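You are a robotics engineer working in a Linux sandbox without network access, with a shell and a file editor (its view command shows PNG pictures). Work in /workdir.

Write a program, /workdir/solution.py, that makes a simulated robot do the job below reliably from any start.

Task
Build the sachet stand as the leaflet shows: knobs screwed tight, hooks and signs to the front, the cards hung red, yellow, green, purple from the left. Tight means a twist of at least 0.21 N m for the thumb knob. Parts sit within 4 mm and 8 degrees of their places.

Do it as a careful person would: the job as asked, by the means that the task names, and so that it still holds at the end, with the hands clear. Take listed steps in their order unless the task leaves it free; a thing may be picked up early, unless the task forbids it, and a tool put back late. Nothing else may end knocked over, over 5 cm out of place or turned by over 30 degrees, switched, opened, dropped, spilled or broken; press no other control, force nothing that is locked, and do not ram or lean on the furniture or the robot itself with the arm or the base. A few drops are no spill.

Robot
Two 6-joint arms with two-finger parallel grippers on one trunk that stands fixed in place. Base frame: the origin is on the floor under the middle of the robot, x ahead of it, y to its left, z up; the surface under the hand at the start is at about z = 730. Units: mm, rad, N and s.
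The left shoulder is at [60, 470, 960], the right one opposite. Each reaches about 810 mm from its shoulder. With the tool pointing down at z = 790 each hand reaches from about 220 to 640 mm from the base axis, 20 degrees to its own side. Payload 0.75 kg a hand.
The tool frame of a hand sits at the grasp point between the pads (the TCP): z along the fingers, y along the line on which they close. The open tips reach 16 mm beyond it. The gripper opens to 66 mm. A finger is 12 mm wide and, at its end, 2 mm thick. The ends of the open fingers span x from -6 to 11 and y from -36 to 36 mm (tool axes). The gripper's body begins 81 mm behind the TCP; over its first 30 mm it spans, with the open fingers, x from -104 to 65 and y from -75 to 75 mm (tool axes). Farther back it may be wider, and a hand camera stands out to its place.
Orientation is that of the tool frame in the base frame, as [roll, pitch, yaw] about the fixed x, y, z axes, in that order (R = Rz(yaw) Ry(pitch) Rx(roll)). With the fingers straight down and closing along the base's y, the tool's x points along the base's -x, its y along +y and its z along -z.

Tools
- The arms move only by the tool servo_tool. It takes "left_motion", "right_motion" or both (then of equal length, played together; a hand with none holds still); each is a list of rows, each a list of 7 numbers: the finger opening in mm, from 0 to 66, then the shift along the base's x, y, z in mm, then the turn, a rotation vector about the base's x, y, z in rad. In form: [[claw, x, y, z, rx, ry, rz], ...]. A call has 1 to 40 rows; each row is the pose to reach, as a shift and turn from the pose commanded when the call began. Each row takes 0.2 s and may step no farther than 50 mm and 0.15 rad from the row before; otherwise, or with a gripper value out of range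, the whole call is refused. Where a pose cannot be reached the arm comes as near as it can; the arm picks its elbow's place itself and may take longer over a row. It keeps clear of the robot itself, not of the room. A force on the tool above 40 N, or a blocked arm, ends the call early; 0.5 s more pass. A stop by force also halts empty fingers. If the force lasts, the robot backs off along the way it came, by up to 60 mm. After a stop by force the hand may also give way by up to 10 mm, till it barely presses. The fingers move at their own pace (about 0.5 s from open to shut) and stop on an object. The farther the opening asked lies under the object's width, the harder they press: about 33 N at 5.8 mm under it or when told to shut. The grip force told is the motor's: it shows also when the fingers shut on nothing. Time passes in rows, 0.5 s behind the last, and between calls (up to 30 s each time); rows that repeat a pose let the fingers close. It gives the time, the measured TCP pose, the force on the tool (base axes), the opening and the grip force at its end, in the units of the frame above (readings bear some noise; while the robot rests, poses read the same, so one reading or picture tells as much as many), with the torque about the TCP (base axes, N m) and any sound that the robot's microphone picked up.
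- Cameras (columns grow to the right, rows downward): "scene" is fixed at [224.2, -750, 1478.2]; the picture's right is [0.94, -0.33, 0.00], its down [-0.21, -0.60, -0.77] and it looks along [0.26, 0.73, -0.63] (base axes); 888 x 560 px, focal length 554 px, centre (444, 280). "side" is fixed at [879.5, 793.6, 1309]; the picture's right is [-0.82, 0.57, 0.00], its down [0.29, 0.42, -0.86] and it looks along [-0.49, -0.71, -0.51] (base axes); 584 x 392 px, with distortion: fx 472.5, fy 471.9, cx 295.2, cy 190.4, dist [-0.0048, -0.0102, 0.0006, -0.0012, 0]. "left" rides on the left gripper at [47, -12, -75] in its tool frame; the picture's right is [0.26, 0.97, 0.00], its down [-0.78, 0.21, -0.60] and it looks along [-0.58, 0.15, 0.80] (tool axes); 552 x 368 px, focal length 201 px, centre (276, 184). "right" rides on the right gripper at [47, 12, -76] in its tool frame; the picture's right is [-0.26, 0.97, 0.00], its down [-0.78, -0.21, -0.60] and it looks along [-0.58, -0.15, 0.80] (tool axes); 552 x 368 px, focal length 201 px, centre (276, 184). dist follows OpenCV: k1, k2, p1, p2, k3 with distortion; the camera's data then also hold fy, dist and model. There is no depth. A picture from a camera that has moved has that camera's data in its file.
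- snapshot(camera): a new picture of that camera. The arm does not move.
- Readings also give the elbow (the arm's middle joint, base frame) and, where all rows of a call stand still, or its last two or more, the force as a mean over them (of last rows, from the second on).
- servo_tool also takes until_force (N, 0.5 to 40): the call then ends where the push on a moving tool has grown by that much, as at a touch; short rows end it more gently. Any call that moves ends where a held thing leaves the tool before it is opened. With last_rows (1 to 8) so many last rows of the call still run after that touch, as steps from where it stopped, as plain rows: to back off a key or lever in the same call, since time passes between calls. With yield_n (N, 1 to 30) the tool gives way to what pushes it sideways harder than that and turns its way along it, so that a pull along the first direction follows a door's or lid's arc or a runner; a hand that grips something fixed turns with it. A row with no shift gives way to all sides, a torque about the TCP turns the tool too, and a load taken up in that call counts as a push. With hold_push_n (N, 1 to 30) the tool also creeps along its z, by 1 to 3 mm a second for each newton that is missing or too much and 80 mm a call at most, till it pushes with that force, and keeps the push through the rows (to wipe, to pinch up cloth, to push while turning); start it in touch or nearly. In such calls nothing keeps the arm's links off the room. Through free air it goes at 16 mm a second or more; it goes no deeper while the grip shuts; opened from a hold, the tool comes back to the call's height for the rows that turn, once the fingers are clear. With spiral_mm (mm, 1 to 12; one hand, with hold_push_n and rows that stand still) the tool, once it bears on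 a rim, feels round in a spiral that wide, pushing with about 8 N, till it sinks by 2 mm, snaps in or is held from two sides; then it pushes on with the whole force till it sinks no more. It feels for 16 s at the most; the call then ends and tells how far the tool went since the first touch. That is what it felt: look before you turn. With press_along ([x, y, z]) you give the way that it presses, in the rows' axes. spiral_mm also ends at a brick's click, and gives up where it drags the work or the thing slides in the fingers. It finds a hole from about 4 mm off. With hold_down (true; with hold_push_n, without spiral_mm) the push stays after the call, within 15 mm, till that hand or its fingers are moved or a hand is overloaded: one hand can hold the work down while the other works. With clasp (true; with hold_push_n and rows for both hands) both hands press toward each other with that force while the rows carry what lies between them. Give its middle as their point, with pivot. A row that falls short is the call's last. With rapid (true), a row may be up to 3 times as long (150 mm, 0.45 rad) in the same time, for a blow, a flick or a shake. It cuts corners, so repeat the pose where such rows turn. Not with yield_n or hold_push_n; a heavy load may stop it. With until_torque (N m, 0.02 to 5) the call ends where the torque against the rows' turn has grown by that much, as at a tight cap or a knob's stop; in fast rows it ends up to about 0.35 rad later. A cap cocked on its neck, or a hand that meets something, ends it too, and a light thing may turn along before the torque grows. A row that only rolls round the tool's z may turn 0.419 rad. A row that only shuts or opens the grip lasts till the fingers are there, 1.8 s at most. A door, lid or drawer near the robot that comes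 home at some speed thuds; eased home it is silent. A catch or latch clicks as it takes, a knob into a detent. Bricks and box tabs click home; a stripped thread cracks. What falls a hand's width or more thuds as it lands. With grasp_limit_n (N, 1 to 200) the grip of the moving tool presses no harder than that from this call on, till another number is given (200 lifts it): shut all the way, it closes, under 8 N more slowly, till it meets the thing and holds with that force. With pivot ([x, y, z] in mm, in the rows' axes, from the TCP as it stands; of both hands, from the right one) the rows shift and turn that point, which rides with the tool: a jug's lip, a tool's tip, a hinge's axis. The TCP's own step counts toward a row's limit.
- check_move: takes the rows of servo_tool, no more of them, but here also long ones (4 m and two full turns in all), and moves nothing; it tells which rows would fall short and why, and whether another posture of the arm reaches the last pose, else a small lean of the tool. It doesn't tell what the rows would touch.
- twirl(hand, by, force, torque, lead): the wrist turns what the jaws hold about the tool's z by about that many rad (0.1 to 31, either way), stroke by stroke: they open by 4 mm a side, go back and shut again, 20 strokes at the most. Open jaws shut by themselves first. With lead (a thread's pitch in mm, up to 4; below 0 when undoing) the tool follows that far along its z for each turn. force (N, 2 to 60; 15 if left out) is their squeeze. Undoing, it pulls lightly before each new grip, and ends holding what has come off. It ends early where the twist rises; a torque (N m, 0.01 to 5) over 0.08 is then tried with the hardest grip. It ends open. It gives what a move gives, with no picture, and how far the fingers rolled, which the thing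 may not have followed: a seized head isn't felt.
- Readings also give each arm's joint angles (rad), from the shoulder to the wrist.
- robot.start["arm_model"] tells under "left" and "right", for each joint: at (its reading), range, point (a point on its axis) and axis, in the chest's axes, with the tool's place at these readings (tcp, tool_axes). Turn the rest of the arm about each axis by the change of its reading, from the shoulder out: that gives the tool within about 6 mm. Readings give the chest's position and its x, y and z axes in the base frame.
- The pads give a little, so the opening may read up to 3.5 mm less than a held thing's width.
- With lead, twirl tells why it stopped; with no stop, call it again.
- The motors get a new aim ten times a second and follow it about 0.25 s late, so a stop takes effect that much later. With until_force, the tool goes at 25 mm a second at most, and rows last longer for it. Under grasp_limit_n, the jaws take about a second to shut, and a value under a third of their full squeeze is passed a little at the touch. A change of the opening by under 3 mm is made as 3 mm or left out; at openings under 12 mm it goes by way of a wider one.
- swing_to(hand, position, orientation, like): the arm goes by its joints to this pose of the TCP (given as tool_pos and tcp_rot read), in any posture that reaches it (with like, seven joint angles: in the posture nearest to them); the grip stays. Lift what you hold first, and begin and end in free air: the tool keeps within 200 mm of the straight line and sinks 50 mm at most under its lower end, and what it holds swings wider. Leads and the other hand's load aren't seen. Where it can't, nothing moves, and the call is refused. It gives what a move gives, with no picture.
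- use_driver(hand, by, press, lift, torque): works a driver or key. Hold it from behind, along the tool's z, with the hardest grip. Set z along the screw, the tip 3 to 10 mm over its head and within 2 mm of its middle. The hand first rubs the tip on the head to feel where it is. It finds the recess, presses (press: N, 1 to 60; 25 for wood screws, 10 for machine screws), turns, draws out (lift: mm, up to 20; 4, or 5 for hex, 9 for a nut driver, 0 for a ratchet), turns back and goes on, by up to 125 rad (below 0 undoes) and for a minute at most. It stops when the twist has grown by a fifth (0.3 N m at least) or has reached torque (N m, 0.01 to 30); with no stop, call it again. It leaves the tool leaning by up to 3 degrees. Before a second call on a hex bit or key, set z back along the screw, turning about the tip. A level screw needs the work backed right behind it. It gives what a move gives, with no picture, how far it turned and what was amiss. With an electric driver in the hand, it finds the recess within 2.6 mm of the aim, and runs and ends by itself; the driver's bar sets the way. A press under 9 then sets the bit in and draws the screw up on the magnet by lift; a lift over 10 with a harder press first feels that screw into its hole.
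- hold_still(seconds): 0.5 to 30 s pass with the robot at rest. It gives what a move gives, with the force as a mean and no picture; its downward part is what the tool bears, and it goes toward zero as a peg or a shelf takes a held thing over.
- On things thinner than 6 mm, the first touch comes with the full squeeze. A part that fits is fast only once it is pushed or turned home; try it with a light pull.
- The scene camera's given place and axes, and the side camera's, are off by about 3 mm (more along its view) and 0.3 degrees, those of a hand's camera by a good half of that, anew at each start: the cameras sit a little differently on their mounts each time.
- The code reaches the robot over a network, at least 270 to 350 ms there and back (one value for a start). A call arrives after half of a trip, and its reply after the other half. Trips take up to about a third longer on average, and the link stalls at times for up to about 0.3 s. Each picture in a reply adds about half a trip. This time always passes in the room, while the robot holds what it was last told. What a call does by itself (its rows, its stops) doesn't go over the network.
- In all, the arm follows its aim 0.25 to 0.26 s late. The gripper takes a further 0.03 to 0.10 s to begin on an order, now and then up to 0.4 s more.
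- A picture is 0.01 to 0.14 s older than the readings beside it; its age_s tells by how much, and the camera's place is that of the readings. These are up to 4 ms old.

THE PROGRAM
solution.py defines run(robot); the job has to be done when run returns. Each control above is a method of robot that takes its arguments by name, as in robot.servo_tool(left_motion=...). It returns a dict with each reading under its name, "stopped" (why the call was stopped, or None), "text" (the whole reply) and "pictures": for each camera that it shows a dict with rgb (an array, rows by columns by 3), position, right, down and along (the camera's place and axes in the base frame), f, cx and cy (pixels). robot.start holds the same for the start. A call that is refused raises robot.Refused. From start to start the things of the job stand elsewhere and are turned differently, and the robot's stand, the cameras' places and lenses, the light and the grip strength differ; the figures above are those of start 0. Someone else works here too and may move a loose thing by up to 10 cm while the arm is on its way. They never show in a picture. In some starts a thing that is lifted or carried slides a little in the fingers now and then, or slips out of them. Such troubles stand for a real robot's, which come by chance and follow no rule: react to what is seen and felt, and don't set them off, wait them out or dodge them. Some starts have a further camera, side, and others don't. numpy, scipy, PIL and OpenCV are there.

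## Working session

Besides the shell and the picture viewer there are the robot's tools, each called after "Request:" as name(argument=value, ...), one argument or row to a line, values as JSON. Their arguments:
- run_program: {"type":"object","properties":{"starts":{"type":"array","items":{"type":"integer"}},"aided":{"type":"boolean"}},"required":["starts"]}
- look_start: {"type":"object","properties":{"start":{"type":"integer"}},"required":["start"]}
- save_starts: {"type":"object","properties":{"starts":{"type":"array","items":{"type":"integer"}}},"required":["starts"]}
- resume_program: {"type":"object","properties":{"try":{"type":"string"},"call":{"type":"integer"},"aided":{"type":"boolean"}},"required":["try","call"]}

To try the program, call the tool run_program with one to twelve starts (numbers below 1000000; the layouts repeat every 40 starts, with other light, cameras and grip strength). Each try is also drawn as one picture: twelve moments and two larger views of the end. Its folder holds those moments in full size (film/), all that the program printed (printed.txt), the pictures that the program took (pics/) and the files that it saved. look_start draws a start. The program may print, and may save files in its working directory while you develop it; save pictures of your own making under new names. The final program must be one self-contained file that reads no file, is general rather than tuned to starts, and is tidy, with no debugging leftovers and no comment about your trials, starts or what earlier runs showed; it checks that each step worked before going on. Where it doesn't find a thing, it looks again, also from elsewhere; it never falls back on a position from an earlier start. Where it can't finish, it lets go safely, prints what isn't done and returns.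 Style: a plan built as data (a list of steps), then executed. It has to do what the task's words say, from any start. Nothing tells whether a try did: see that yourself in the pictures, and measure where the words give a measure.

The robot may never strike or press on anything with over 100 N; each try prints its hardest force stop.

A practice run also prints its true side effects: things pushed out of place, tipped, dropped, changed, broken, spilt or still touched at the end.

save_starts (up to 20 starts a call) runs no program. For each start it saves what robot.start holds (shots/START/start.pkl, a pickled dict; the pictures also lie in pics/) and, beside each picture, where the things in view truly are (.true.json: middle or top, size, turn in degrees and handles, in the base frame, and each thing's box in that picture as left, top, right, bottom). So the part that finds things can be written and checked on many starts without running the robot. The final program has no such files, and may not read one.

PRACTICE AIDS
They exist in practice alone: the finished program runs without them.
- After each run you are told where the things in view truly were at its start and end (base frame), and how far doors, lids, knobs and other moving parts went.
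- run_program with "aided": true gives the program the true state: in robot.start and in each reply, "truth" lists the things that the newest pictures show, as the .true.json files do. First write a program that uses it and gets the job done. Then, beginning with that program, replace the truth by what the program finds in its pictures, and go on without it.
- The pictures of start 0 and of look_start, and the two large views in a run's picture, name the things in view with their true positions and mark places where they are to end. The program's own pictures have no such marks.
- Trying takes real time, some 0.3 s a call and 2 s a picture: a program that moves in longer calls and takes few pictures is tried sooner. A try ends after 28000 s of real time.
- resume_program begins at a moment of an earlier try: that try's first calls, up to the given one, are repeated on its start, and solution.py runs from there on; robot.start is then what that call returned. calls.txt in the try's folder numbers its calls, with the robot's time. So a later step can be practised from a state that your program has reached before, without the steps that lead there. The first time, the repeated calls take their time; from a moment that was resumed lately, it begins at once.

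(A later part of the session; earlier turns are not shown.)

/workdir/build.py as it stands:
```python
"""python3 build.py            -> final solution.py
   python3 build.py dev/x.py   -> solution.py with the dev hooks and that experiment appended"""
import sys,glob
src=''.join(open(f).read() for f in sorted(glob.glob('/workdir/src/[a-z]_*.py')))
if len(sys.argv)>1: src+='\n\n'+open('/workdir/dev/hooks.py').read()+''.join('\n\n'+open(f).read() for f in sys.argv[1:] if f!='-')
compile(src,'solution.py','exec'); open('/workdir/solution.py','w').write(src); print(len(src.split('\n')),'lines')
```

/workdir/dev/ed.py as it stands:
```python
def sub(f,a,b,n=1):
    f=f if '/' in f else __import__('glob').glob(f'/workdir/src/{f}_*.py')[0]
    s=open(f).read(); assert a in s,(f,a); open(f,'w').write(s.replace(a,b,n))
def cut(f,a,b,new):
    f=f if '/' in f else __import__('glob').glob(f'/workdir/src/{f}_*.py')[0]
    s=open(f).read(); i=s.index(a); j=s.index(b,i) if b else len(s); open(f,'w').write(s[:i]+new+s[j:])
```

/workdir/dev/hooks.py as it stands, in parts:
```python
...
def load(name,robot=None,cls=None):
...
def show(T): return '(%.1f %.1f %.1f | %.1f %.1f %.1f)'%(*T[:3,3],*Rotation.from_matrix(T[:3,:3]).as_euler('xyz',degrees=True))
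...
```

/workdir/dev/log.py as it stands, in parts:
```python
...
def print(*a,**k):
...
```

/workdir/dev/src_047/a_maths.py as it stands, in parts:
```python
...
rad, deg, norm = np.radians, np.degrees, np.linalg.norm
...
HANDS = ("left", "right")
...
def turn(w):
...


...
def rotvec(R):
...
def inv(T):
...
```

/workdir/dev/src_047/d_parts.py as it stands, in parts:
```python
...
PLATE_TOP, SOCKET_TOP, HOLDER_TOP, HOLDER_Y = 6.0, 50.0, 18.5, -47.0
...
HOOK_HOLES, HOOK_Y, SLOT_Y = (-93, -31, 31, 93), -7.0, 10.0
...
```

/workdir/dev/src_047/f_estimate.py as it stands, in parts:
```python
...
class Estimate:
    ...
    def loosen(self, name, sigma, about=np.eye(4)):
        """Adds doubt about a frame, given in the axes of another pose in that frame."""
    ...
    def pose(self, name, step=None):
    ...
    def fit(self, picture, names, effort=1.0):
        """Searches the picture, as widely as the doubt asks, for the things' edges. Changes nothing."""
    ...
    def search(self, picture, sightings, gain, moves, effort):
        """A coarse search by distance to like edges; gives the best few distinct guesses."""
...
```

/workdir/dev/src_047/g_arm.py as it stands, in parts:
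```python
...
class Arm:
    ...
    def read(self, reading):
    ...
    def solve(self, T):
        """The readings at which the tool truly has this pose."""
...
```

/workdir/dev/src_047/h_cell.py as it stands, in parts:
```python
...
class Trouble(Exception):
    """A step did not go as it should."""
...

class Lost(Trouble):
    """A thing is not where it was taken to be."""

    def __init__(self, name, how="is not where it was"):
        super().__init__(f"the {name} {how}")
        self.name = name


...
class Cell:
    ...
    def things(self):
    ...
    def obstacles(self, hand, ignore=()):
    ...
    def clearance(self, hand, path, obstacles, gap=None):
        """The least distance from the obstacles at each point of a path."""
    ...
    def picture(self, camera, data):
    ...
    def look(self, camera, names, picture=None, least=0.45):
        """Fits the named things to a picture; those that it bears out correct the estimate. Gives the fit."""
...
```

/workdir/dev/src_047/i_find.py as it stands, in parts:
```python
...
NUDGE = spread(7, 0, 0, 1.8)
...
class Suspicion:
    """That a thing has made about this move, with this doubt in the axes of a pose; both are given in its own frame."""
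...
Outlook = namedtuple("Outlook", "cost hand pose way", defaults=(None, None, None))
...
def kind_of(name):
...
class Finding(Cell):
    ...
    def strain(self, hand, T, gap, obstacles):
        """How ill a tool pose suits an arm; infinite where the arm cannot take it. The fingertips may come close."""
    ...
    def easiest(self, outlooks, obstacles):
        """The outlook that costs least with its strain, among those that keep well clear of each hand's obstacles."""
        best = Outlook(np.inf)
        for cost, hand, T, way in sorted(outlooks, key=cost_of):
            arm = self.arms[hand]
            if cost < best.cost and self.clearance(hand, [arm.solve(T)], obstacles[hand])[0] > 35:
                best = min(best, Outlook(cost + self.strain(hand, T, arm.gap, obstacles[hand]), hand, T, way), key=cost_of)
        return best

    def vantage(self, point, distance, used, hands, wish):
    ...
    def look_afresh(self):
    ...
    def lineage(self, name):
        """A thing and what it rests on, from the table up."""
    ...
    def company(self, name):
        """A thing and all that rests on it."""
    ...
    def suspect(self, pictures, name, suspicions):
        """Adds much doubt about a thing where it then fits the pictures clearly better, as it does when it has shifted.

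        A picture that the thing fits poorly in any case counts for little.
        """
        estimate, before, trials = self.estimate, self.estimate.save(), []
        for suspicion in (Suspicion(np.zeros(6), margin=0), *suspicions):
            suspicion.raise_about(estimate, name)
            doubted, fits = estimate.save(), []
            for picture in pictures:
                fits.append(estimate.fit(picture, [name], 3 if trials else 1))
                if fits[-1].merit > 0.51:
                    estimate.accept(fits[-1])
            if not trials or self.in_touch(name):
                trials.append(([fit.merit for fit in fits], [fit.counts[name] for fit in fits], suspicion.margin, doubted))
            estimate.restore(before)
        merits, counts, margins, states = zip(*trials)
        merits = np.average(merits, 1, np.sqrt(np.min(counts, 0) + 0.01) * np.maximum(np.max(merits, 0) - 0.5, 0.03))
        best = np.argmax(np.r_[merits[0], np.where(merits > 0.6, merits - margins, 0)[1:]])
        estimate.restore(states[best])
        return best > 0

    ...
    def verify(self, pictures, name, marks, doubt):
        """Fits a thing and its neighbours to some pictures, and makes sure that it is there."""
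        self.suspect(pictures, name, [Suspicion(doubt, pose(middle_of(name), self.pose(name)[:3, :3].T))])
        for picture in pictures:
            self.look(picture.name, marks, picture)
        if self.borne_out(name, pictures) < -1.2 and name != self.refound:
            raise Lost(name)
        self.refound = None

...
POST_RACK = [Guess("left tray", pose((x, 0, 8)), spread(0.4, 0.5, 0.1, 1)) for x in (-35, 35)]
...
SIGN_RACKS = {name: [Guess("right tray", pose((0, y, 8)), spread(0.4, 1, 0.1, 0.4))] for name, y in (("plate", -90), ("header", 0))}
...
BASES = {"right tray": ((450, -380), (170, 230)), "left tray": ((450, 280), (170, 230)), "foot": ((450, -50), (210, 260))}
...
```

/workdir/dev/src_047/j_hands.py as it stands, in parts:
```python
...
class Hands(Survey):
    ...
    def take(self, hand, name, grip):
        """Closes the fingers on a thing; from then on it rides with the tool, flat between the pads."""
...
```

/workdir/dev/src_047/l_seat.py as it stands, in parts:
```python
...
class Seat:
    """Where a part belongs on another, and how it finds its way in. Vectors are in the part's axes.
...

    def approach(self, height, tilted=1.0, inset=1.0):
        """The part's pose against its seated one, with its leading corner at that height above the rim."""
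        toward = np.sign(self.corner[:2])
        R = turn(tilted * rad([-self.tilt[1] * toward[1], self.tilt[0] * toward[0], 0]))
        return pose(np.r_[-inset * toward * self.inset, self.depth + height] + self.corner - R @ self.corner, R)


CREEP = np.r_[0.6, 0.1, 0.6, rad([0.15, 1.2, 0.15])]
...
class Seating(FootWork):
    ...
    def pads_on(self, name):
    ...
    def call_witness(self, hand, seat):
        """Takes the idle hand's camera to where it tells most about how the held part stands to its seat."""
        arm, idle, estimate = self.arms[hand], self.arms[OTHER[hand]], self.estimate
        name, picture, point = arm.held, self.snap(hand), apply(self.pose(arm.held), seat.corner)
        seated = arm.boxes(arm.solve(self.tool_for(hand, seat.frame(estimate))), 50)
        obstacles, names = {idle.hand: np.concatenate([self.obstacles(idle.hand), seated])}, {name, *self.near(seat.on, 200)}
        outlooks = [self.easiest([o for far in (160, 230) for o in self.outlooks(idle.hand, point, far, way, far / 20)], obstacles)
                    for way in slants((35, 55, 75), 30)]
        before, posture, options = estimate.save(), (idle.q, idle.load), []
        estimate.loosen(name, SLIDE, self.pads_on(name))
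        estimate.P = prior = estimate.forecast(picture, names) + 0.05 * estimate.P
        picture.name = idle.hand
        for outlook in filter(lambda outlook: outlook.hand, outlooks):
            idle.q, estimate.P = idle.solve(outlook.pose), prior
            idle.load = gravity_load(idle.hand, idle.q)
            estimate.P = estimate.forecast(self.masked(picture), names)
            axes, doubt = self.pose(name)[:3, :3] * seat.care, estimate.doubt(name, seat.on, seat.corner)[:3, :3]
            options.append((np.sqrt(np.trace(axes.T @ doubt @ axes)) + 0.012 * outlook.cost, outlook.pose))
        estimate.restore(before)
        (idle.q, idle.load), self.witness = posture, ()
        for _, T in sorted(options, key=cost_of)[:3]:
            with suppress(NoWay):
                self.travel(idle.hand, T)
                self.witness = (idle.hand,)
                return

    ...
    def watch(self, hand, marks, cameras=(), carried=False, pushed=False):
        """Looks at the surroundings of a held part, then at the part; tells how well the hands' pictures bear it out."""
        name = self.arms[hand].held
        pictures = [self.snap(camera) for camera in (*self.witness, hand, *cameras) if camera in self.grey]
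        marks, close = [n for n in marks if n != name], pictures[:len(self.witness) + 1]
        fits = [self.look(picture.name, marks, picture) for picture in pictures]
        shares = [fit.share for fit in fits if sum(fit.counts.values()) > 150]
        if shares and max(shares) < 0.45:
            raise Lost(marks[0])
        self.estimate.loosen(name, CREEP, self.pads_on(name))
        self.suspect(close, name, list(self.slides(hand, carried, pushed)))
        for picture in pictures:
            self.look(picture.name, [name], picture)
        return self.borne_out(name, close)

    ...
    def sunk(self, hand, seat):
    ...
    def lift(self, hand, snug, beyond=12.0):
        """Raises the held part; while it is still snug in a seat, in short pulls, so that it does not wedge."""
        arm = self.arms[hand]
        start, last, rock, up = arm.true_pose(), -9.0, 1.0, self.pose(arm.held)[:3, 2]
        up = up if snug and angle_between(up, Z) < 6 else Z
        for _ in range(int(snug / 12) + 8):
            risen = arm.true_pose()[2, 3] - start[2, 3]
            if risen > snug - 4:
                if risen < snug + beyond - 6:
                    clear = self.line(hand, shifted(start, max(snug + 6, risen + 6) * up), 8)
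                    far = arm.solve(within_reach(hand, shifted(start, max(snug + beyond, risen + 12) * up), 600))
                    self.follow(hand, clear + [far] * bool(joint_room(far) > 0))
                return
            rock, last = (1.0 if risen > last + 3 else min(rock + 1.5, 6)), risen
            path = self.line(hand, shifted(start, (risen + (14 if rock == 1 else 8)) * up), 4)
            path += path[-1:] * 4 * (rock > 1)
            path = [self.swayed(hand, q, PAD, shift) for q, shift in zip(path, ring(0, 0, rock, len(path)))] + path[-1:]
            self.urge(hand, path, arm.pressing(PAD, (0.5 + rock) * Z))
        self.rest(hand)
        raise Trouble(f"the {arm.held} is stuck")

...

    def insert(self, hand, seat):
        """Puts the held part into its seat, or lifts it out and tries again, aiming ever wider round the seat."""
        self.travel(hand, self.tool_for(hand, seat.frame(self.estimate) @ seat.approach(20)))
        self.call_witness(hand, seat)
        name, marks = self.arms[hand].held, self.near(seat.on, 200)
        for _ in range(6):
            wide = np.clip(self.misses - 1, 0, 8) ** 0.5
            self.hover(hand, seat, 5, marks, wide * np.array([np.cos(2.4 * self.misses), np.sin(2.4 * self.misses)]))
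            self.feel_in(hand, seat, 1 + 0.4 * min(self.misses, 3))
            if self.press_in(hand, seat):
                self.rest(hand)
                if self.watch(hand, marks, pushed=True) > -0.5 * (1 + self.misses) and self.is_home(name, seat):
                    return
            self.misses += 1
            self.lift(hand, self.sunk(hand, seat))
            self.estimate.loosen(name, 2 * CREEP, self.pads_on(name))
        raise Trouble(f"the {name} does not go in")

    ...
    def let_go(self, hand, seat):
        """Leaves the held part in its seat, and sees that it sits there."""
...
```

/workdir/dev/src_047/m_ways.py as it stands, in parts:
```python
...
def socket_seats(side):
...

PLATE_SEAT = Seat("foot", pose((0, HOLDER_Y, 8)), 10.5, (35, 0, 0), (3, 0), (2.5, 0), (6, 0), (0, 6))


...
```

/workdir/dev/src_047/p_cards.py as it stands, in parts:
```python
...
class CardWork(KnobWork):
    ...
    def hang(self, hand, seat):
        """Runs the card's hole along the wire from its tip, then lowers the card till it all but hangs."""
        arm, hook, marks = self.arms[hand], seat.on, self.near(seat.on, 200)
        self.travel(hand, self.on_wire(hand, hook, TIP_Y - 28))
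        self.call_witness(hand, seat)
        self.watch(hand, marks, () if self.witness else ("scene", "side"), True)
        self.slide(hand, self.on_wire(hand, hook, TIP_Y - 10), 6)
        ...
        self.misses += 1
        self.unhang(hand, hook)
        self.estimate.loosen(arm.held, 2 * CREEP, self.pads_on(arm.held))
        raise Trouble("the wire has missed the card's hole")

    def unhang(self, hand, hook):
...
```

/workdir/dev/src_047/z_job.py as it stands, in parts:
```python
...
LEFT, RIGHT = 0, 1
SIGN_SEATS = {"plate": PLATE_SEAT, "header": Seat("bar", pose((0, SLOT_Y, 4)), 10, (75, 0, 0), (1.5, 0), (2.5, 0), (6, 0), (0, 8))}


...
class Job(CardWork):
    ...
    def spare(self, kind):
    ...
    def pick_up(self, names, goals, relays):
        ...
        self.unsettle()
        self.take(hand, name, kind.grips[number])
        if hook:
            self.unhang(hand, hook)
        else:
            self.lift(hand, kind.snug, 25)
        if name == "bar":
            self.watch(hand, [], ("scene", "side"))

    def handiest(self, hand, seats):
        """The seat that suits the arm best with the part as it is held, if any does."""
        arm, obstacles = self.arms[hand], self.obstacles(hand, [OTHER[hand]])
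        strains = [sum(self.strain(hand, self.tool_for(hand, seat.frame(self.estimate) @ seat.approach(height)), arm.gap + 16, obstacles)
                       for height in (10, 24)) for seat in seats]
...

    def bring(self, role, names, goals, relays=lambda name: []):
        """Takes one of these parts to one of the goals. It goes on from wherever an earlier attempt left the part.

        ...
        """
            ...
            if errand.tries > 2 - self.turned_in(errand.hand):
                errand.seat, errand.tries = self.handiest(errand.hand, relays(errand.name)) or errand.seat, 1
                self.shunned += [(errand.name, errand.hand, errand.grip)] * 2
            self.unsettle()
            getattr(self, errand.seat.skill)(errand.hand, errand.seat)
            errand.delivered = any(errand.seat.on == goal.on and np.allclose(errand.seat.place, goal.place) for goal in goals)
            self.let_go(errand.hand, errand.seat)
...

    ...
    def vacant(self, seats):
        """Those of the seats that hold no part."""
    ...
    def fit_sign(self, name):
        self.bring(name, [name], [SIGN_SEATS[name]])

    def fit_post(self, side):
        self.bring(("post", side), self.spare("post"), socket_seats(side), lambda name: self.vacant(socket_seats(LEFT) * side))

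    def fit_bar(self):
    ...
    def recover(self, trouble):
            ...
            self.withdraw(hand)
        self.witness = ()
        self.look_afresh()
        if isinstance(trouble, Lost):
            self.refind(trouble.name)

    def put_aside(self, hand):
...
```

```bash
cd /workdir; ./H 47 67 293 346 'zzz' 190; ./O 47 67 0.8 2 296:right 297:right 344:left 345:right; ls runs/047_start67/o | grep "^034[0-5].*jpg"
```

```text
[293 589] look left z3.2 foot:89/217 plate:100/57 h3:99/78 h4:83/60 (0.1s)
[293 589] look right z1.0 foot:96/172 h2:94/65 h3:89/50 h4:90/51 (0.1s)
[293 589] look left z0.1 p1:100/110 (0.0s)
[293 589] look right z1.4 p1:91/158 (0.0s)
[293 589] verify post 1 8.5 moved 0.1 -0.3 -0.1 est [405. 67. 851.] y-87 t0 d[-2.1 4.4 0.2] y-87 t0
[293 589] look left z0.1 p1:100/110 (0.0s)
[293 589] look right z0.8 p1:92/156 (0.0s)
[293 589] seated post 1 0.2 0.0 -0.1 est [405. 67. 851.] y-87 t0 d[-2.1 4.3 0.1] y-87 t0
[293 589] way post 1 0.0 [('right', 3, 55, 'foot', 135)]
[296 606] SHIFTED post 1 0.0 0.0 0.0
[296 606] look right z2.2 p1:95/124 foot:97/222 h2:60/23 h3:83/44 h4:77/41 k1:91/55 k2:78/71 (0.2s)
[296 606] verify post 1 1.0 moved -1.0 -0.3 -0.0 est [404. 65. 851.] y-79 t0 d[-1.2 5.7 0.2] y-87 t0
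[298 608] look right z1.8 p1:35/144 foot:98/120 h2:78/48 h3:80/61 h4:79/59 k1:91/65 k2:88/86 (0.3s)
[300 613] took post 1 (406.2 59.3 838.4 | -179.6 -55.4 99.9) gap 19.9 sq 33 F [1. 0. 0.]
[312 640] !! stand the right post in its socket: the post 1 is stuck
[326 669] !! stand the right post in its socket: the post 1 is stuck
[332 680] lifted (401.1 62.6 930.3 | -176.6 -53.1 97.5) gap 19.2 sq 33 F [10. 9. -7.]
[333 680] look scene z3.2 RT:96/358 LT:95/156 foot:44/184 plate:70/10 header:100/39 red:74/31 yellow:86/37 green:77/32 purple:87/32 p1:89/29 p2:92/56 h1:92/30 h2:89/29 h3:93/34 h4:100/23 k1:
[334 680] look side z2.8 RT:79/379 LT:88/180 foot:41/271 plate:56/23 header:98/53 red:92/71 yellow:96/82 green:94/65 purple:97/75 p1:93/48 p2:91/25 h1:83/28 h2:73/33 h3:91/27 h4:93/30 k1:60/
[338 694] witness far 230 tilt 56 toward -30 vs own 64 closing 45
[340 694] look left z6.3 foot:63/426 plate:49/111 (0.2s)
[340 694] look right z4.8 foot:56/94 (0.1s)
[340 694] SHIFTED post 1 -0.2 -0.0 -10.0
[340 694] look left z2.0 p1:95/66 (0.0s)
[340 694] look right z1.1 p1:78/99 (0.0s)
[340 694] held post 1 in tool -3.4 -0.0 6.7 | ev 3.6 y-89 t4 d[-5. 16.4 7. ] y-88 t3 | ref d[-4.3 7.6 0.1] y-83 t0
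[345 701] look left z2.4 foot:79/402 plate:55/112 (0.1s)
[345 701] look right z1.4 foot:65/115 (0.1s)
[345 701] look left z1.4 p1:95/74 (0.0s)
[345 701] look right z1.7 p1:71/98 (0.0s)
[345 701] held post 1 in tool -4.3 -0.0 8.2 | ev 3.4 y-88 t3 d[-4.9 15.8 7.9] y-86 t2 | ref d[-4.1 7.7 0.1] y-83 t0
0340_right.jpg
0340_rightx.jpg
0344_left.jpg
0344_leftx.jpg
0345_right.jpg
0345_rightx.jpg
```

View /workdir/v/a.png

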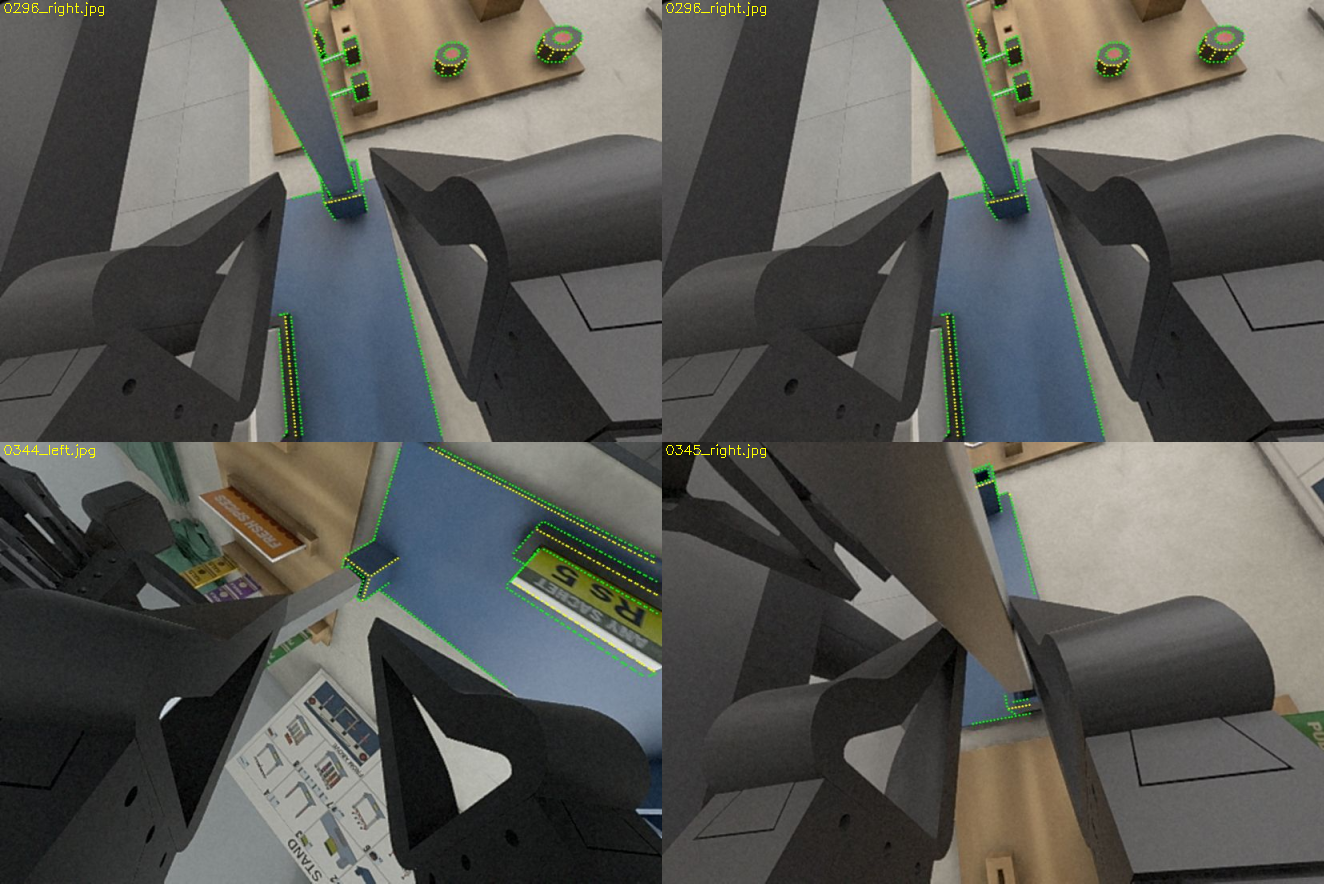

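```bash
cd /workdir/dev; grep -a "stuck" ../runs/04[4-7]_*/log.txt | cut -c1-140; cat > /tmp/w.py <<'EOF'
exec(open('/workdir/dev/core.py').read())
import sys,glob
d='/workdir/runs/047_start'+sys.argv[1]; fs=sorted(glob.glob(d+'/o/*.pkl')); c0=load(fs[0])
for n in map(int,sys.argv[2:]):
    f=[f for f in fs if int(os.path.basename(f)[:4])>=n][0]; c=load(f); E=c.estimate; sd=np.sqrt(np.diag(E.P))
    print(n,'foot',show(c.pose('foot')),'sd',(sd[E.frames['foot'].columns]*[1,1,1,57,57,57]).round(1))
    for h in HANDS:
        a=c.arms[h]; D=inv(c0.estimate.frames[h].base)@E.frames[h].base
        print('   ',h[0],deg(a.errors[:6]).round(1),deg(a.errors[7:11]).round(1),a.errors[18:].round(1),'sd',deg(sd[a.columns][:6]).round(1),'mount',D[:3,3].round(1),deg(rotvec(D[:3,:3])).round(1),'sd',(sd[E.frames[h].columns]*[1,1,1,57,57,57]).round(2))
EOF
python3 /tmp/w.py 67 250 293 333 346 450 1100; python3 /tmp/w.py 73 40 140 150 163 215
```

```text
../runs/047_start67/log.txt:[312 640] !! stand the right post in its socket: the post 1 is stuck
../runs/047_start67/log.txt:[326 669] !! stand the right post in its socket: the post 1 is stuck
250 foot (381.7 -68.4 729.9 | -0.0 0.0 -87.3) sd [1.1 1.1 0.1 0.  0.  0.2]
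    l [ 0.2  0.3  0.6  0.5 -2.8  3.5] [-0.5 -0.4 -0.2 -0.3] [-3.5 -0.9  0.4] sd [0.1 0.5 0.6 0.3 0.2 0.3] mount [ 0.3 -0.1  0. ] [-0.1 -0.2 -0.1] sd [0.24 0.24 0.35 0.09 0.11 0.11]
    r [ 0.5 -0.1  0.7 -2.8 -0.5 -1.9] [ 0.2 -0.8  0.5  0.8] [-1.2 -0.3  0.9] sd [0.2 0.3 0.5 0.2 0.2 0.3] mount [-0.1 -0.1  0.5] [0.1 0.1 0. ] sd [0.24 0.23 0.32 0.09 0.12 0.11]
293 foot (380.9 -69.2 729.9 | -0.0 0.0 -87.4) sd [0.9 1.  0.1 0.  0.  0.2]
    l [ 0.2  0.4  0.4  0.5 -2.7  3.5] [-0.6 -0.3 -0.2 -0.4] [-3.3 -0.5  0.2] sd [0.1 0.5 0.6 0.3 0.2 0.2] mount [ 0.3 -0.1 -0. ] [-0.1 -0.1 -0.1] sd [0.2  0.24 0.34 0.08 0.1  0.11]
    r [ 0.6 -0.3  0.8 -2.9 -0.5 -1.8] [ 0.3 -0.9  0.5  0.8] [-1.  -0.7  0.7] sd [0.1 0.3 0.4 0.2 0.2 0.3] mount [-0.  -0.   0.5] [0.1 0.  0. ] sd [0.23 0.23 0.31 0.09 0.12 0.11]
333 foot (380.5 -69.0 729.9 | -0.0 0.0 -87.4) sd [0.9 0.9 0.1 0.  0.  0.1]
    l [ 0.2  0.4  0.4  0.5 -2.7  3.5] [-0.6 -0.2 -0.2 -0.4] [-3.4 -0.4  0.1] sd [0.1 0.5 0.6 0.3 0.2 0.2] mount [ 0.3 -0.1 -0. ] [-0.  -0.1 -0.1] sd [0.2  0.23 0.34 0.08 0.1  0.11]
    r [ 0.6 -0.3  0.8 -2.9 -0.5 -1.8] [ 0.3 -0.9  0.6  0.8] [-0.9 -0.6  0.8] sd [0.1 0.3 0.4 0.2 0.2 0.2] mount [ 0.  -0.1  0.5] [0.1 0.  0. ] sd [0.23 0.22 0.31 0.08 0.12 0.11]
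346 foot (380.1 -68.7 729.9 | -0.0 0.0 -86.8) sd [0.9 0.9 0.1 0.  0.  0.2]
    l [ 0.3  0.3  0.1  0.4 -3.1  3.4] [-0.6  0.6 -0.5 -0.9] [-2.9 -0.5  1.1] sd [0.1 0.4 0.6 0.2 0.2 0.2] mount [ 0.3  0.2 -0. ] [ 0.1 -0.2 -0.1] sd [0.2  0.23 0.34 0.07 0.1  0.11]
    r [ 0.5 -0.3  0.7 -2.8 -0.5 -1.8] [ 0.4 -0.8  0.5  0.9] [-1.3 -0.7  1.1] sd [0.1 0.3 0.4 0.2 0.2 0.2] mount [ 0.  -0.   0.4] [0.1 0.  0. ] sd [0.22 0.22 0.31 0.08 0.11 0.11]
450 foot (380.2 -68.2 729.8 | 0.0 0.0 -86.3) sd [0.8 0.9 0.1 0.  0.  0.1]
    l [ 0.3  0.3  0.2  0.6 -3.2  3.3] [-0.6  0.7 -0.2 -1. ] [-2.6 -0.9  1.5] sd [0.1 0.4 0.6 0.2 0.2 0.2] mount [0.3 0.2 0.1] [ 0.1 -0.1 -0.1] sd [0.2  0.23 0.34 0.07 0.1  0.11]
    r [ 0.4 -0.3  0.9 -2.7 -0.6 -1.8] [ 0.5 -1.   0.3  0.8] [-1.5 -0.2  2.1] sd [0.1 0.3 0.4 0.2 0.2 0.2] mount [-0.1 -0.1  0.3] [0.  0.1 0. ] sd [0.22 0.22 0.3  0.08 0.11 0.11]
1100 foot (376.8 -65.2 730.0 | 0.0 -0.0 -84.3) sd [0.8 0.8 0.1 0.  0.  0.1]
    l [ 0.2  0.7 -0.7  0.7 -3.1  3.2] [-0.7  1.3  0.1 -1. ] [-3.4 -0.2  2.6] sd [0.1 0.4 0.5 0.2 0.2 0.2] mount [ 0.4  0.4 -0.1] [ 0.2 -0.2 -0.1] sd [0.19 0.22 0.32 0.07 0.09 0.11]
    r [ 0.4 -0.6  1.  -2.6 -0.5 -1.8] [ 0.7 -1.   0.5  0.9] [-1.1 -0.4  1.9] sd [0.1 0.3 0.3 0.2 0.1 0.2] mount [ 0.  -0.2  0.6] [0. 0. 0.] sd [0.2  0.2  0.29 0.07 0.1  0.1 ]
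40 foot (435.2 58.8 730.2 | -0.0 0.0 43.3) sd [1.6 1.3 0.1 0.  0.  0.1]
    l [ 0.1 -0.1  0.3 -0.4 -0.4  6.4] [-0.2 -0.3 -0.2  0.2] [-1.3  0.1 -0.2] sd [0.2 0.6 0.8 0.3 0.4 0.4] mount [0.1 0.  0.1] [ 0. -0. -0.] sd [0.33 0.29 0.35 0.15 0.16 0.12]
    r [ 0.1 -0.   0.1 -0.6  0.4 -0.4] [ 0.1 -0.1  0.1  0. ] [ 0.4 -0.2  0.9] sd [0.4 0.6 0.8 0.4 0.5 0.6] mount [ 0.1  0.  -0.1] [-0. -0. -0.] sd [0.34 0.32 0.36 0.18 0.17 0.12]
140 foot (334.5 27.4 730.0 | 0.0 0.0 -96.1) sd [ 5.9 15.   0.1  0.   0.   6. ]
    l [ 0.1 -0.5  0.9 -0.5 -0.5  6.2] [ 0.2 -0.7 -0.   0.7] [-1.1 -0.5  0.3] sd [0.2 0.4 0.5 0.2 0.3 0.3] mount [-0.2 -0.2  0.3] [-0.   0.1  0. ] sd [0.24 0.23 0.32 0.08 0.11 0.11]
    r [ 0.3  0.1  0.  -0.6  0.4 -0.3] [ 0.  -0.1  0.1  0. ] [0.2 0.  0.7] sd [0.3 0.5 0.8 0.4 0.5 0.6] mount [ 0.1  0.  -0.1] [-0. -0. -0.] sd [0.34 0.32 0.36 0.17 0.17 0.12]
150 foot (334.1 23.7 730.0 | -0.0 -0.0 -94.7) sd [1.3 1.5 0.1 0.  0.  0.4]
    l [ 0.1 -0.5  0.8 -0.4 -0.5  6.2] [ 0.2 -0.7 -0.2  0.7] [-1.2 -0.4  0.1] sd [0.2 0.4 0.5 0.2 0.3 0.3] mount [-0.2 -0.2  0.3] [-0.   0.1  0. ] sd [0.24 0.23 0.32 0.08 0.11 0.11]
    r [ 0.3  0.   0.  -0.6  0.4 -0.3] [ 0.  -0.1  0.1  0. ] [0.2 0.  0.7] sd [0.3 0.5 0.8 0.4 0.5 0.6] mount [ 0.1  0.  -0.1] [-0. -0. -0.] sd [0.34 0.32 0.36 0.17 0.17 0.12]
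163 foot (335.0 26.0 730.0 | -0.0 -0.1 -94.5) sd [1.2 1.3 0.1 0.  0.  0.2]
    l [ 0.1 -0.4  0.7 -0.3 -0.5  6.2] [ 0.1 -0.6 -0.3  0.7] [-1.3  0.1  0. ] sd [0.2 0.4 0.5 0.2 0.3 0.3] mount [-0.2 -0.2  0.2] [-0.1  0.1  0. ] sd [0.24 0.22 0.32 0.08 0.11 0.11]
    r [-0.2  0.   0.4 -0.6  0.4 -0.6] [ 0.2 -0.3  0.1  0. ] [-0.  -1.4  1.6] sd [0.2 0.5 0.7 0.3 0.4 0.4] mount [ 0.1 -0.2 -0.2] [-0.2 -0.   0. ] sd [0.31 0.3  0.35 0.15 0.16 0.12]
215 foot (334.6 25.5 730.0 | -0.1 -0.1 -94.3) sd [1.  1.2 0.1 0.  0.  0.1]
    l [ 0.  -0.4  0.8 -0.3 -0.5  6.1] [ 0.2 -0.7 -0.3  0.7] [-1.1  0.8  0.1] sd [0.2 0.4 0.5 0.2 0.3 0.3] mount [-0.2 -0.2  0.2] [-0.1  0.1  0. ] sd [0.24 0.22 0.32 0.08 0.11 0.11]
    r [ 0.4  0.5 -0.  -1.1  0.2 -0. ] [ 0.3 -0.4  0.   0.4] [-0.8 -3.9  2. ] sd [0.2 0.4 0.6 0.3 0.3 0.4] mount [ 0.  -0.3 -0.2] [-0.2 -0.  -0. ] sd [0.28 0.29 0.35 0.14 0.15 0.11]
```

```bash
cd /workdir; for s in 63 64 65 66 68 70 71 74; do python3 - $s <<'EOF'
import re,sys
L=open(f'/workdir/runs/047_start{sys.argv[1]}/log.txt',errors='ignore').read().split('\n')
out=[];cur=[]
for l in L:
    m=re.search(r'roll (-?\d+) q6 (-?\d+) twist (-?[\d.]+)',l)
    if m: cur.append((int(m[1]),int(m[2]),float(m[3])))
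    if ('==' in l or '!!' in l) and cur:
        free=[t for a,q,t in cur if 0<a<20 and t<0.2]
        print(sys.argv[1],'!!' if '!!' in l else '  ',len(cur),'free %.2f'%(sum(free)/max(1,len(free))),' '.join('%d>%d:%.2f'%c for c in cur[-6:])); cur=[]
EOF
done; for s in 63 64 66 68 70 71 74; do grep -a -B12 "NO WITNESS" runs/047_start$s/log.txt | grep -a "took" | awk '{print $4,$5}' | tr '\n' ';'; done; python3 dev/st1.py 047
```

```text
63    32 free 0.07 7>126:0.17 -1>126:0.05 -270>-143:-0.03 15>-130:0.39 8>-123:0.53 -2>-123:0.04
63    28 free 0.09 15>-88:0.03 15>-102:0.08 15>-117:0.18 15>-131:0.36 8>-139:0.48 -2>-139:-0.02
64    31 free 0.07 15>120:0.08 7>127:0.12 -270>-142:-0.03 15>-129:0.37 8>-122:0.52 -2>-122:0.09
64    27 free 0.09 15>-81:0.08 15>-96:0.07 15>-111:0.17 15>-125:0.38 8>-132:0.53 -2>-133:-0.09
65    31 free 0.07 15>129:0.10 5>134:0.12 -270>-135:-0.01 15>-122:0.43 8>-114:0.46 -2>-114:-0.02
65    32 free 0.08 8>-125:0.21 -1>-125:0.02 -270>145:0.01 15>132:0.41 8>125:0.47 -2>124:-0.02
66    32 free 0.08 6>152:0.18 -1>152:0.01 -270>-118:-0.05 15>-105:0.44 8>-98:0.54 -2>-97:0.02
66 !! 15 free 0.00 -2>-70:0.02 -238>167:-0.05 270>-102:0.06 -270>-56:0.03 270>-174:0.38 -256>82:-0.10
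66    14 free 0.00 315>-161:0.17 -1>-161:0.04 -315>154:-0.03 224>123:-0.40 15>113:0.62 -3>112:-0.02
68    32 free 0.08 5>134:0.16 -1>134:0.12 -270>-135:-0.05 15>-122:0.43 8>-115:0.55 -2>-115:0.05
68 !! 18 free 0.17 270>-101:0.03 -269>167:-0.08 270>-102:0.00 -270>167:-0.08 270>-102:0.06 -261>158:0.00
68    34 free 0.08 15>106:0.04 15>92:0.08 15>77:0.10 15>62:0.26 8>55:0.34 -1>55:0.01
70    34 free 0.08 15>-119:0.03 15>-104:0.10 15>-89:0.08 15>-74:0.19 15>-61:0.46 -2>-61:0.03
70    31 free 0.11 15>-133:0.24 7>-140:0.37 -2>-140:-0.07 -270>130:-0.04 15>117:0.56 -2>117:-0.07
71    32 free 0.07 6>128:0.16 -1>128:-0.00 -270>-141:-0.02 15>-128:0.36 8>-121:0.54 -2>-121:-0.02
71    36 free 0.07 15>-117:0.06 15>-132:0.15 -270>137:-0.00 15>124:0.39 8>117:0.53 -2>116:-0.08
74    31 free 0.08 15>126:0.12 6>132:0.21 -1>132:0.04 -270>-138:-0.06 15>-126:0.48 -2>-126:-0.00
74    31 free 0.09 15>-131:0.23 7>-138:0.31 -1>-138:0.03 -270>132:-0.04 15>119:0.50 -2>119:0.06
plate (391.6;plate (284.2;post 1;plate (301.2;hook 1;plate (415.3;knob 2;hook 4;plate (363.0;knob 1;plate (392.5;plate (399.5;knob 1;slides: change of TRUE in-tool position between first watch and later / vs nominal
047_start63 308 post* dt[-6 0 1] err[ 1 -3 8]; 312 post* dt[1 0 0] err[0 0 6]; 324 post dt[0 0 0] err[ 0 -2 6]; 331 post dt[1 0 1] err[-1 -1 5]; 336 post dt[0 0 0] err[-1 -1 4]; 341 post dt[0 0 0] err[ 0 -1 4]
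047_start64 125 post dt[-2 0 1] err[-1 0 5]; 127 post dt[0 0 0] err[-2 -1 5]; 128 post dt[0 0 0] err[-2 -1 5]; 138 post dt[0 0 1] err[-2 2 5]
047_start66 313 bar dt err[ 3 -4 0]; 913 red * dt err[0 6 0]; 1003 purp* dt err[0 1 5]
047_start67 340 post* dt err[-1 9 7]; 345 post dt[-1 0 1] err[-1 8 8]; 349 post dt[0 0 0] err[-1 8 8]; 362 post* dt[11 0 -3] err[0 3 7]; 367 post dt[0 0 0] err[0 3 8]; 375 post dt[ 2 0 -3] err[0 5 9]; 380 post dt[0 0 0] err[0 5 9]
047_start68 377 bar dt err[-4 -2 1]; 817 hook dt[0 0 0] err[-4 -1 3]; 941 yell* dt err[ 0 1 10]; 944 yell* dt[ 4 0 -10] err[-1 1 -1]
047_start70 471 knob* dt[ 7 0 -4] err[0 1 0]
047_start73 163 plat dt err[2 9 1]; 167 plat dt[0 0 0] err[2 9 1]; 170 plat dt[0 0 0] err[2 9 2]; 180 plat dt[1 0 0] err[2 8 4]; 183 plat* dt[-2 0 -2] err[2 6 2]; 187 plat dt[0 0 0] err[2 4 3]; 196 plat dt[0 0 0] err[3 5 3]
047_start74 298 bar dt[0 0 0] err[-5 -2 1]; 316 bar dt err[-5 -2 0]; 739 hook dt err[ 0 -1 5]; 749 hook* dt[ 3 0 -4] err[0 0 0]
plate 9 [(1, 9)]
post 20 [(1, 16), (2, 2), (3, 2)]
bar 9 [(0, 1), (1, 2), (2, 3), (3, 1), (9, 1), (13, 1)]
knob 23 [(0, 7), (1, 9), (2, 3), (3, 2), (5, 2)]
hook 46 [(1, 43), (2, 3)]
card 33 [(0, 33)]
header 8 [(1, 8)]
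```

```bash
cd /workdir; cat > /tmp/e2.py <<'EOF'
exec(open('/workdir/dev/ed.py').read())
# 1 witness
sub('l','for far in (160, 230) for o','for far in (160, 230, 300) for o')
cut('i','        """The outlook that costs least with its strain','        return best\n','''        """The outlook that costs least with its strain; it should keep well clear of its hand's obstacles."""
        best = Outlook(np.inf)
        for cost, hand, T, way in sorted(outlooks, key=cost_of):
            arm = self.arms[hand]
            if cost < best.cost and (room := self.clearance(hand, [arm.solve(T)], obstacles[hand])[0]) > 21:
                cost += 5 * max(35 - room, 0) + self.strain(hand, T, arm.gap, obstacles[hand])
                best = min(best, Outlook(cost, hand, T, way), key=cost_of)
''')
# suspicions take in what rests on a thing
sub('i','''                fits.append(estimate.fit(picture, [name], 3 if trials else 1))''','''                fits.append(estimate.fit(picture, self.company(name), 3 if trials else 1))''')
sub('i','''[fit.counts[name] for fit in fits]''','''[sum(fit.counts.values()) for fit in fits]''')
sub('l','''        fits = [self.look(picture.name, marks, picture) for picture in pictures]
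''','''        if marks and (carried or pushed):
            self.suspect(close, self.lineage(marks[0])[0], [Suspicion(NUDGE)])
        fits = [self.look(picture.name, marks, picture) for picture in pictures]
''')
# 3 misses
sub('l','''            self.misses += 1
            self.lift(hand, self.sunk(hand, seat))
            self.estimate.loosen(name, 2 * CREEP, self.pads_on(name))
''','''            self.lift(hand, self.sunk(hand, seat))
            self.miss(hand, seat)
''')
sub('l','''    def insert(self, hand, seat):''','''    def miss(self, hand, seat):
        """A part that has missed its seat was not where it was taken to be, or the seat was not."""
        name = self.arms[hand].held
        self.misses += 1
        self.estimate.loosen(name, 2 * CREEP, self.pads_on(name))
        self.estimate.loosen(self.lineage(seat.on)[0], 0.5 * NUDGE)

    def insert(self, hand, seat):''')
sub('p','''        self.misses += 1
        self.unhang(hand, hook)
        self.estimate.loosen(arm.held, 2 * CREEP, self.pads_on(arm.held))
''','''        self.unhang(hand, hook)
        self.miss(hand, seat)
''')
# 4 post's turn
sub('i','''        """Fits a thing and its neighbours to some pictures, and makes sure that it is there."""
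''','''        """Fits a thing and its neighbours to some pictures, and makes sure that it is there. A post's outline hides its turn."""
        doubt = np.r_[doubt[:5], doubt[5] * (kind_of(name) != "post")]
''')
# 2 recover
sub('z','''        self.witness = ()
        self.look_afresh()
''','''        self.witness = ()
        for name in set(BASES) & set(self.things()):
            self.estimate.loosen(name, NUDGE)
        self.look_afresh()
''')
# 5 racks as relays
sub('z','''SIGN_SEATS = {"plate": PLATE_SEAT, "header": Seat("bar", pose((0, SLOT_Y, 4)), 10, (75, 0, 0), (1.5, 0), (2.5, 0), (6, 0), (0, 8))}
''','')
sub('m','''PLATE_SEAT = Seat("foot", pose((0, HOLDER_Y, 8)), 10.5, (35, 0, 0), (3, 0), (2.5, 0), (6, 0), (0, 6))
''','''SIGN_SEATS = {"plate": Seat("foot", pose((0, HOLDER_Y, 8)), 10.5, (35, 0, 0), (3, 0), (2.5, 0), (6, 0), (0, 6)),
              "header": Seat("bar", pose((0, SLOT_Y, 4)), 10, (75, 0, 0), (1.5, 0), (2.5, 0), (6, 0), (0, 8))}


def rack_seats(seats, rack, depth):
    """Seats like these in the rack that a part came from, where it can be taken with another grip."""
    return [replace(seat, on=place.parent, place=place.base @ pose(R=seat.place[:3, :3]), depth=depth, toll=40)
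            for seat in seats for place in rack]
''')
sub('z','''        self.bring(name, [name], [SIGN_SEATS[name]])
''','''        goals = [SIGN_SEATS[name]]
        self.bring(name, [name], goals, lambda name: self.vacant(rack_seats(goals, SIGN_RACKS[name], 14)))
''')
sub('z','''        self.bring(("post", side), self.spare("post"), socket_seats(side), lambda name: self.vacant(socket_seats(LEFT) * side))
''','''        goals = socket_seats(side)
        self.bring(("post", side), self.spare("post"), goals, lambda name: self.vacant(socket_seats(LEFT) * side + rack_seats(goals, POST_RACK, 35)))
''')
sub('z','''    def bring(self, role, names, goals, relays=lambda name: []):''','''    def bring(self, role, names, goals, relays):''')
sub('z','''                errand.seat, errand.tries = self.handiest(errand.hand, relays(errand.name)) or errand.seat, 1
''','''                elsewhere = [seat for seat in relays(errand.name) + goals if not seat.shares(errand.seat)]
                errand.seat, errand.tries = self.handiest(errand.hand, elsewhere) or errand.seat, 1
''')
sub('z','''any(errand.seat.on == goal.on and np.allclose(errand.seat.place, goal.place) for goal in goals)''','''any(map(errand.seat.shares, goals))''')
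sub('l','''    def approach(self, height, tilted=1.0, inset=1.0):''','''    def shares(self, other):
        return self.on == other.on and np.allclose(self.place[:3, 3], other.place[:3, 3])

    def approach(self, height, tilted=1.0, inset=1.0):''')
sub('z','''        strains = [sum(self.strain(hand,''','''        strains = [seat.toll + sum(self.strain(hand,''')
# 6 stuck
sub('h','''class Lost(Trouble):''','''class Stuck(Trouble):
    """A part does not come out of its seat."""


class Lost(Trouble):''')
sub('l','''raise Trouble(f"the {arm.held} is stuck")''','''raise Stuck(f"the {arm.held} is stuck")''')
sub('z','''        self.take(hand, name, kind.grips[number])
        if hook:
            self.unhang(hand, hook)
        else:
            self.lift(hand, kind.snug, 25)
''','''        home = Seat(self.estimate.frames[name].parent, self.estimate.frames[name].base, kind.snug)
        self.take(hand, name, kind.grips[number])
        try:
            self.unhang(hand, hook) if hook else self.lift(hand, kind.snug, 25)
        except Stuck:
            self.let_go(hand, home)
            raise
''')
EOF
python3 /tmp/e2.py; grep -n "PLATE_SEAT" -r src dev/*.py; python3 build.py; ./H 47 66 596 668 '  look \|way ' 170 | head -90
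```

```text
dev/drybar.py:10:    E.put('plate','foot',PLATE_SEAT.place,np.zeros(6))
3023 lines
[597 1125] held knob 1 in tool 2.7 0.2 11.2 | ev 3.2 y-101 t1 d[-6.6 1. 0.3] y147 t1 | ref d[-6.9 1. 0.6] y-101 t0
[597 1125] hover [0.3 -0.3 4.2 | -0.6 -0.6 0.2] sd 0.4 0.4 0.5 Fz 2
[598 1133] feel_in [-0.3 -0.5 -5.3 | -0.8 -0.4 0.2] sd 0.7 0.8 0.9 Fz 12
[599 1136] push_home [1.2 -0.3 -5.3 | 0.0 -0.2 0.0] sd 1.0 1.1 1.0 Fz 20
[602 1137] held knob 1 in tool 2.5 0.2 10.1 | ev 3.5 y-101 t2 d[-6.5 0.8 -0.5] y146 t0 | ref d[-6.9 1. 0.5] y-101 t0
[602 1137] home True 1.0 -0.4 0.9 tilt 1.6
[606 1142] verify knob 1 5.7 moved -0.4 -0.5 1.0 est [340. 97. 968.] y-101 t1 d[-7.4 0.4 -0.6] y146 t0
[606 1142] seated knob 1 0.4 -0.3 1.0 est [340. 97. 967.] y-102 t1 d[-7.4 0.3 -0.5] y146 t0
[606 1142] == 11 screw the left knob tight rss 478
[611 1165] verify knob 1 2.9 moved -0.8 0.1 0.0 est [340. 97. 968.] y-102 t0 d[-6.6 0.1 -0.5] y146 t0
[616 1176] roll 270 q6 -141 twist 0.13
[618 1180] roll -270 q6 129 twist -0.05
[621 1186] <servo_tool> row 12 (left hand): the torque grew by the amount asked
[621 1186] roll 270 q6 -125 twist -0.22
[622 1188] roll 15 q6 -138 twist 0.23
[623 1189] roll -1 q6 -138 twist 0.04
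[625 1198] roll -270 q6 131 twist -0.03
[628 1208] <servo_tool> row 24 (left hand): the torque grew by the amount asked
[628 1208] roll 270 q6 -50 twist -0.22
[629 1209] roll 15 q6 -62 twist 0.35
[630 1210] roll 8 q6 -70 twist 0.38
[631 1212] roll -2 q6 -70 twist 0.02
[635 1222] roll -238 q6 167 twist -0.05
[637 1232] roll 270 q6 -102 twist 0.06
[639 1235] <servo_tool> row 6 (left hand): the held thing left the tool
[639 1235] roll -270 q6 -56 twist 0.03
[641 1241] <servo_tool> left hand out of reach, approached as far as the arm can: row 16 (row 16: joint 6 at its end (1 is at the shoulder); short by 1.0 mm and 0.14 rad)
[641 1241] roll 270 q6 -174 twist 0.38
[643 1250] roll -256 q6 82 twist -0.10
[644 1251] !! screw the left knob tight: the knob 1 has caught askew
[645 1254] <servo_tool> left hand out of reach, approached as far as the arm can: row 13 (row 13: joint 6 at its end (1 is at the shoulder); short by 2.0 mm and 0.175 rad
[653 1264] verify knob 1 3.1 moved 1.8 -2.1 -0.2 est [342. 95. 965.] y-122 t1 d[-5.7 -1.4 -0.2] y-61 t0
[660 1278] roll 315 q6 -161 twist 0.09
[662 1283] roll -315 q6 153 twist -0.04
[665 1289] roll 315 q6 -162 twist 0.07
[667 1294] roll -315 q6 153 twist -0.05
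```

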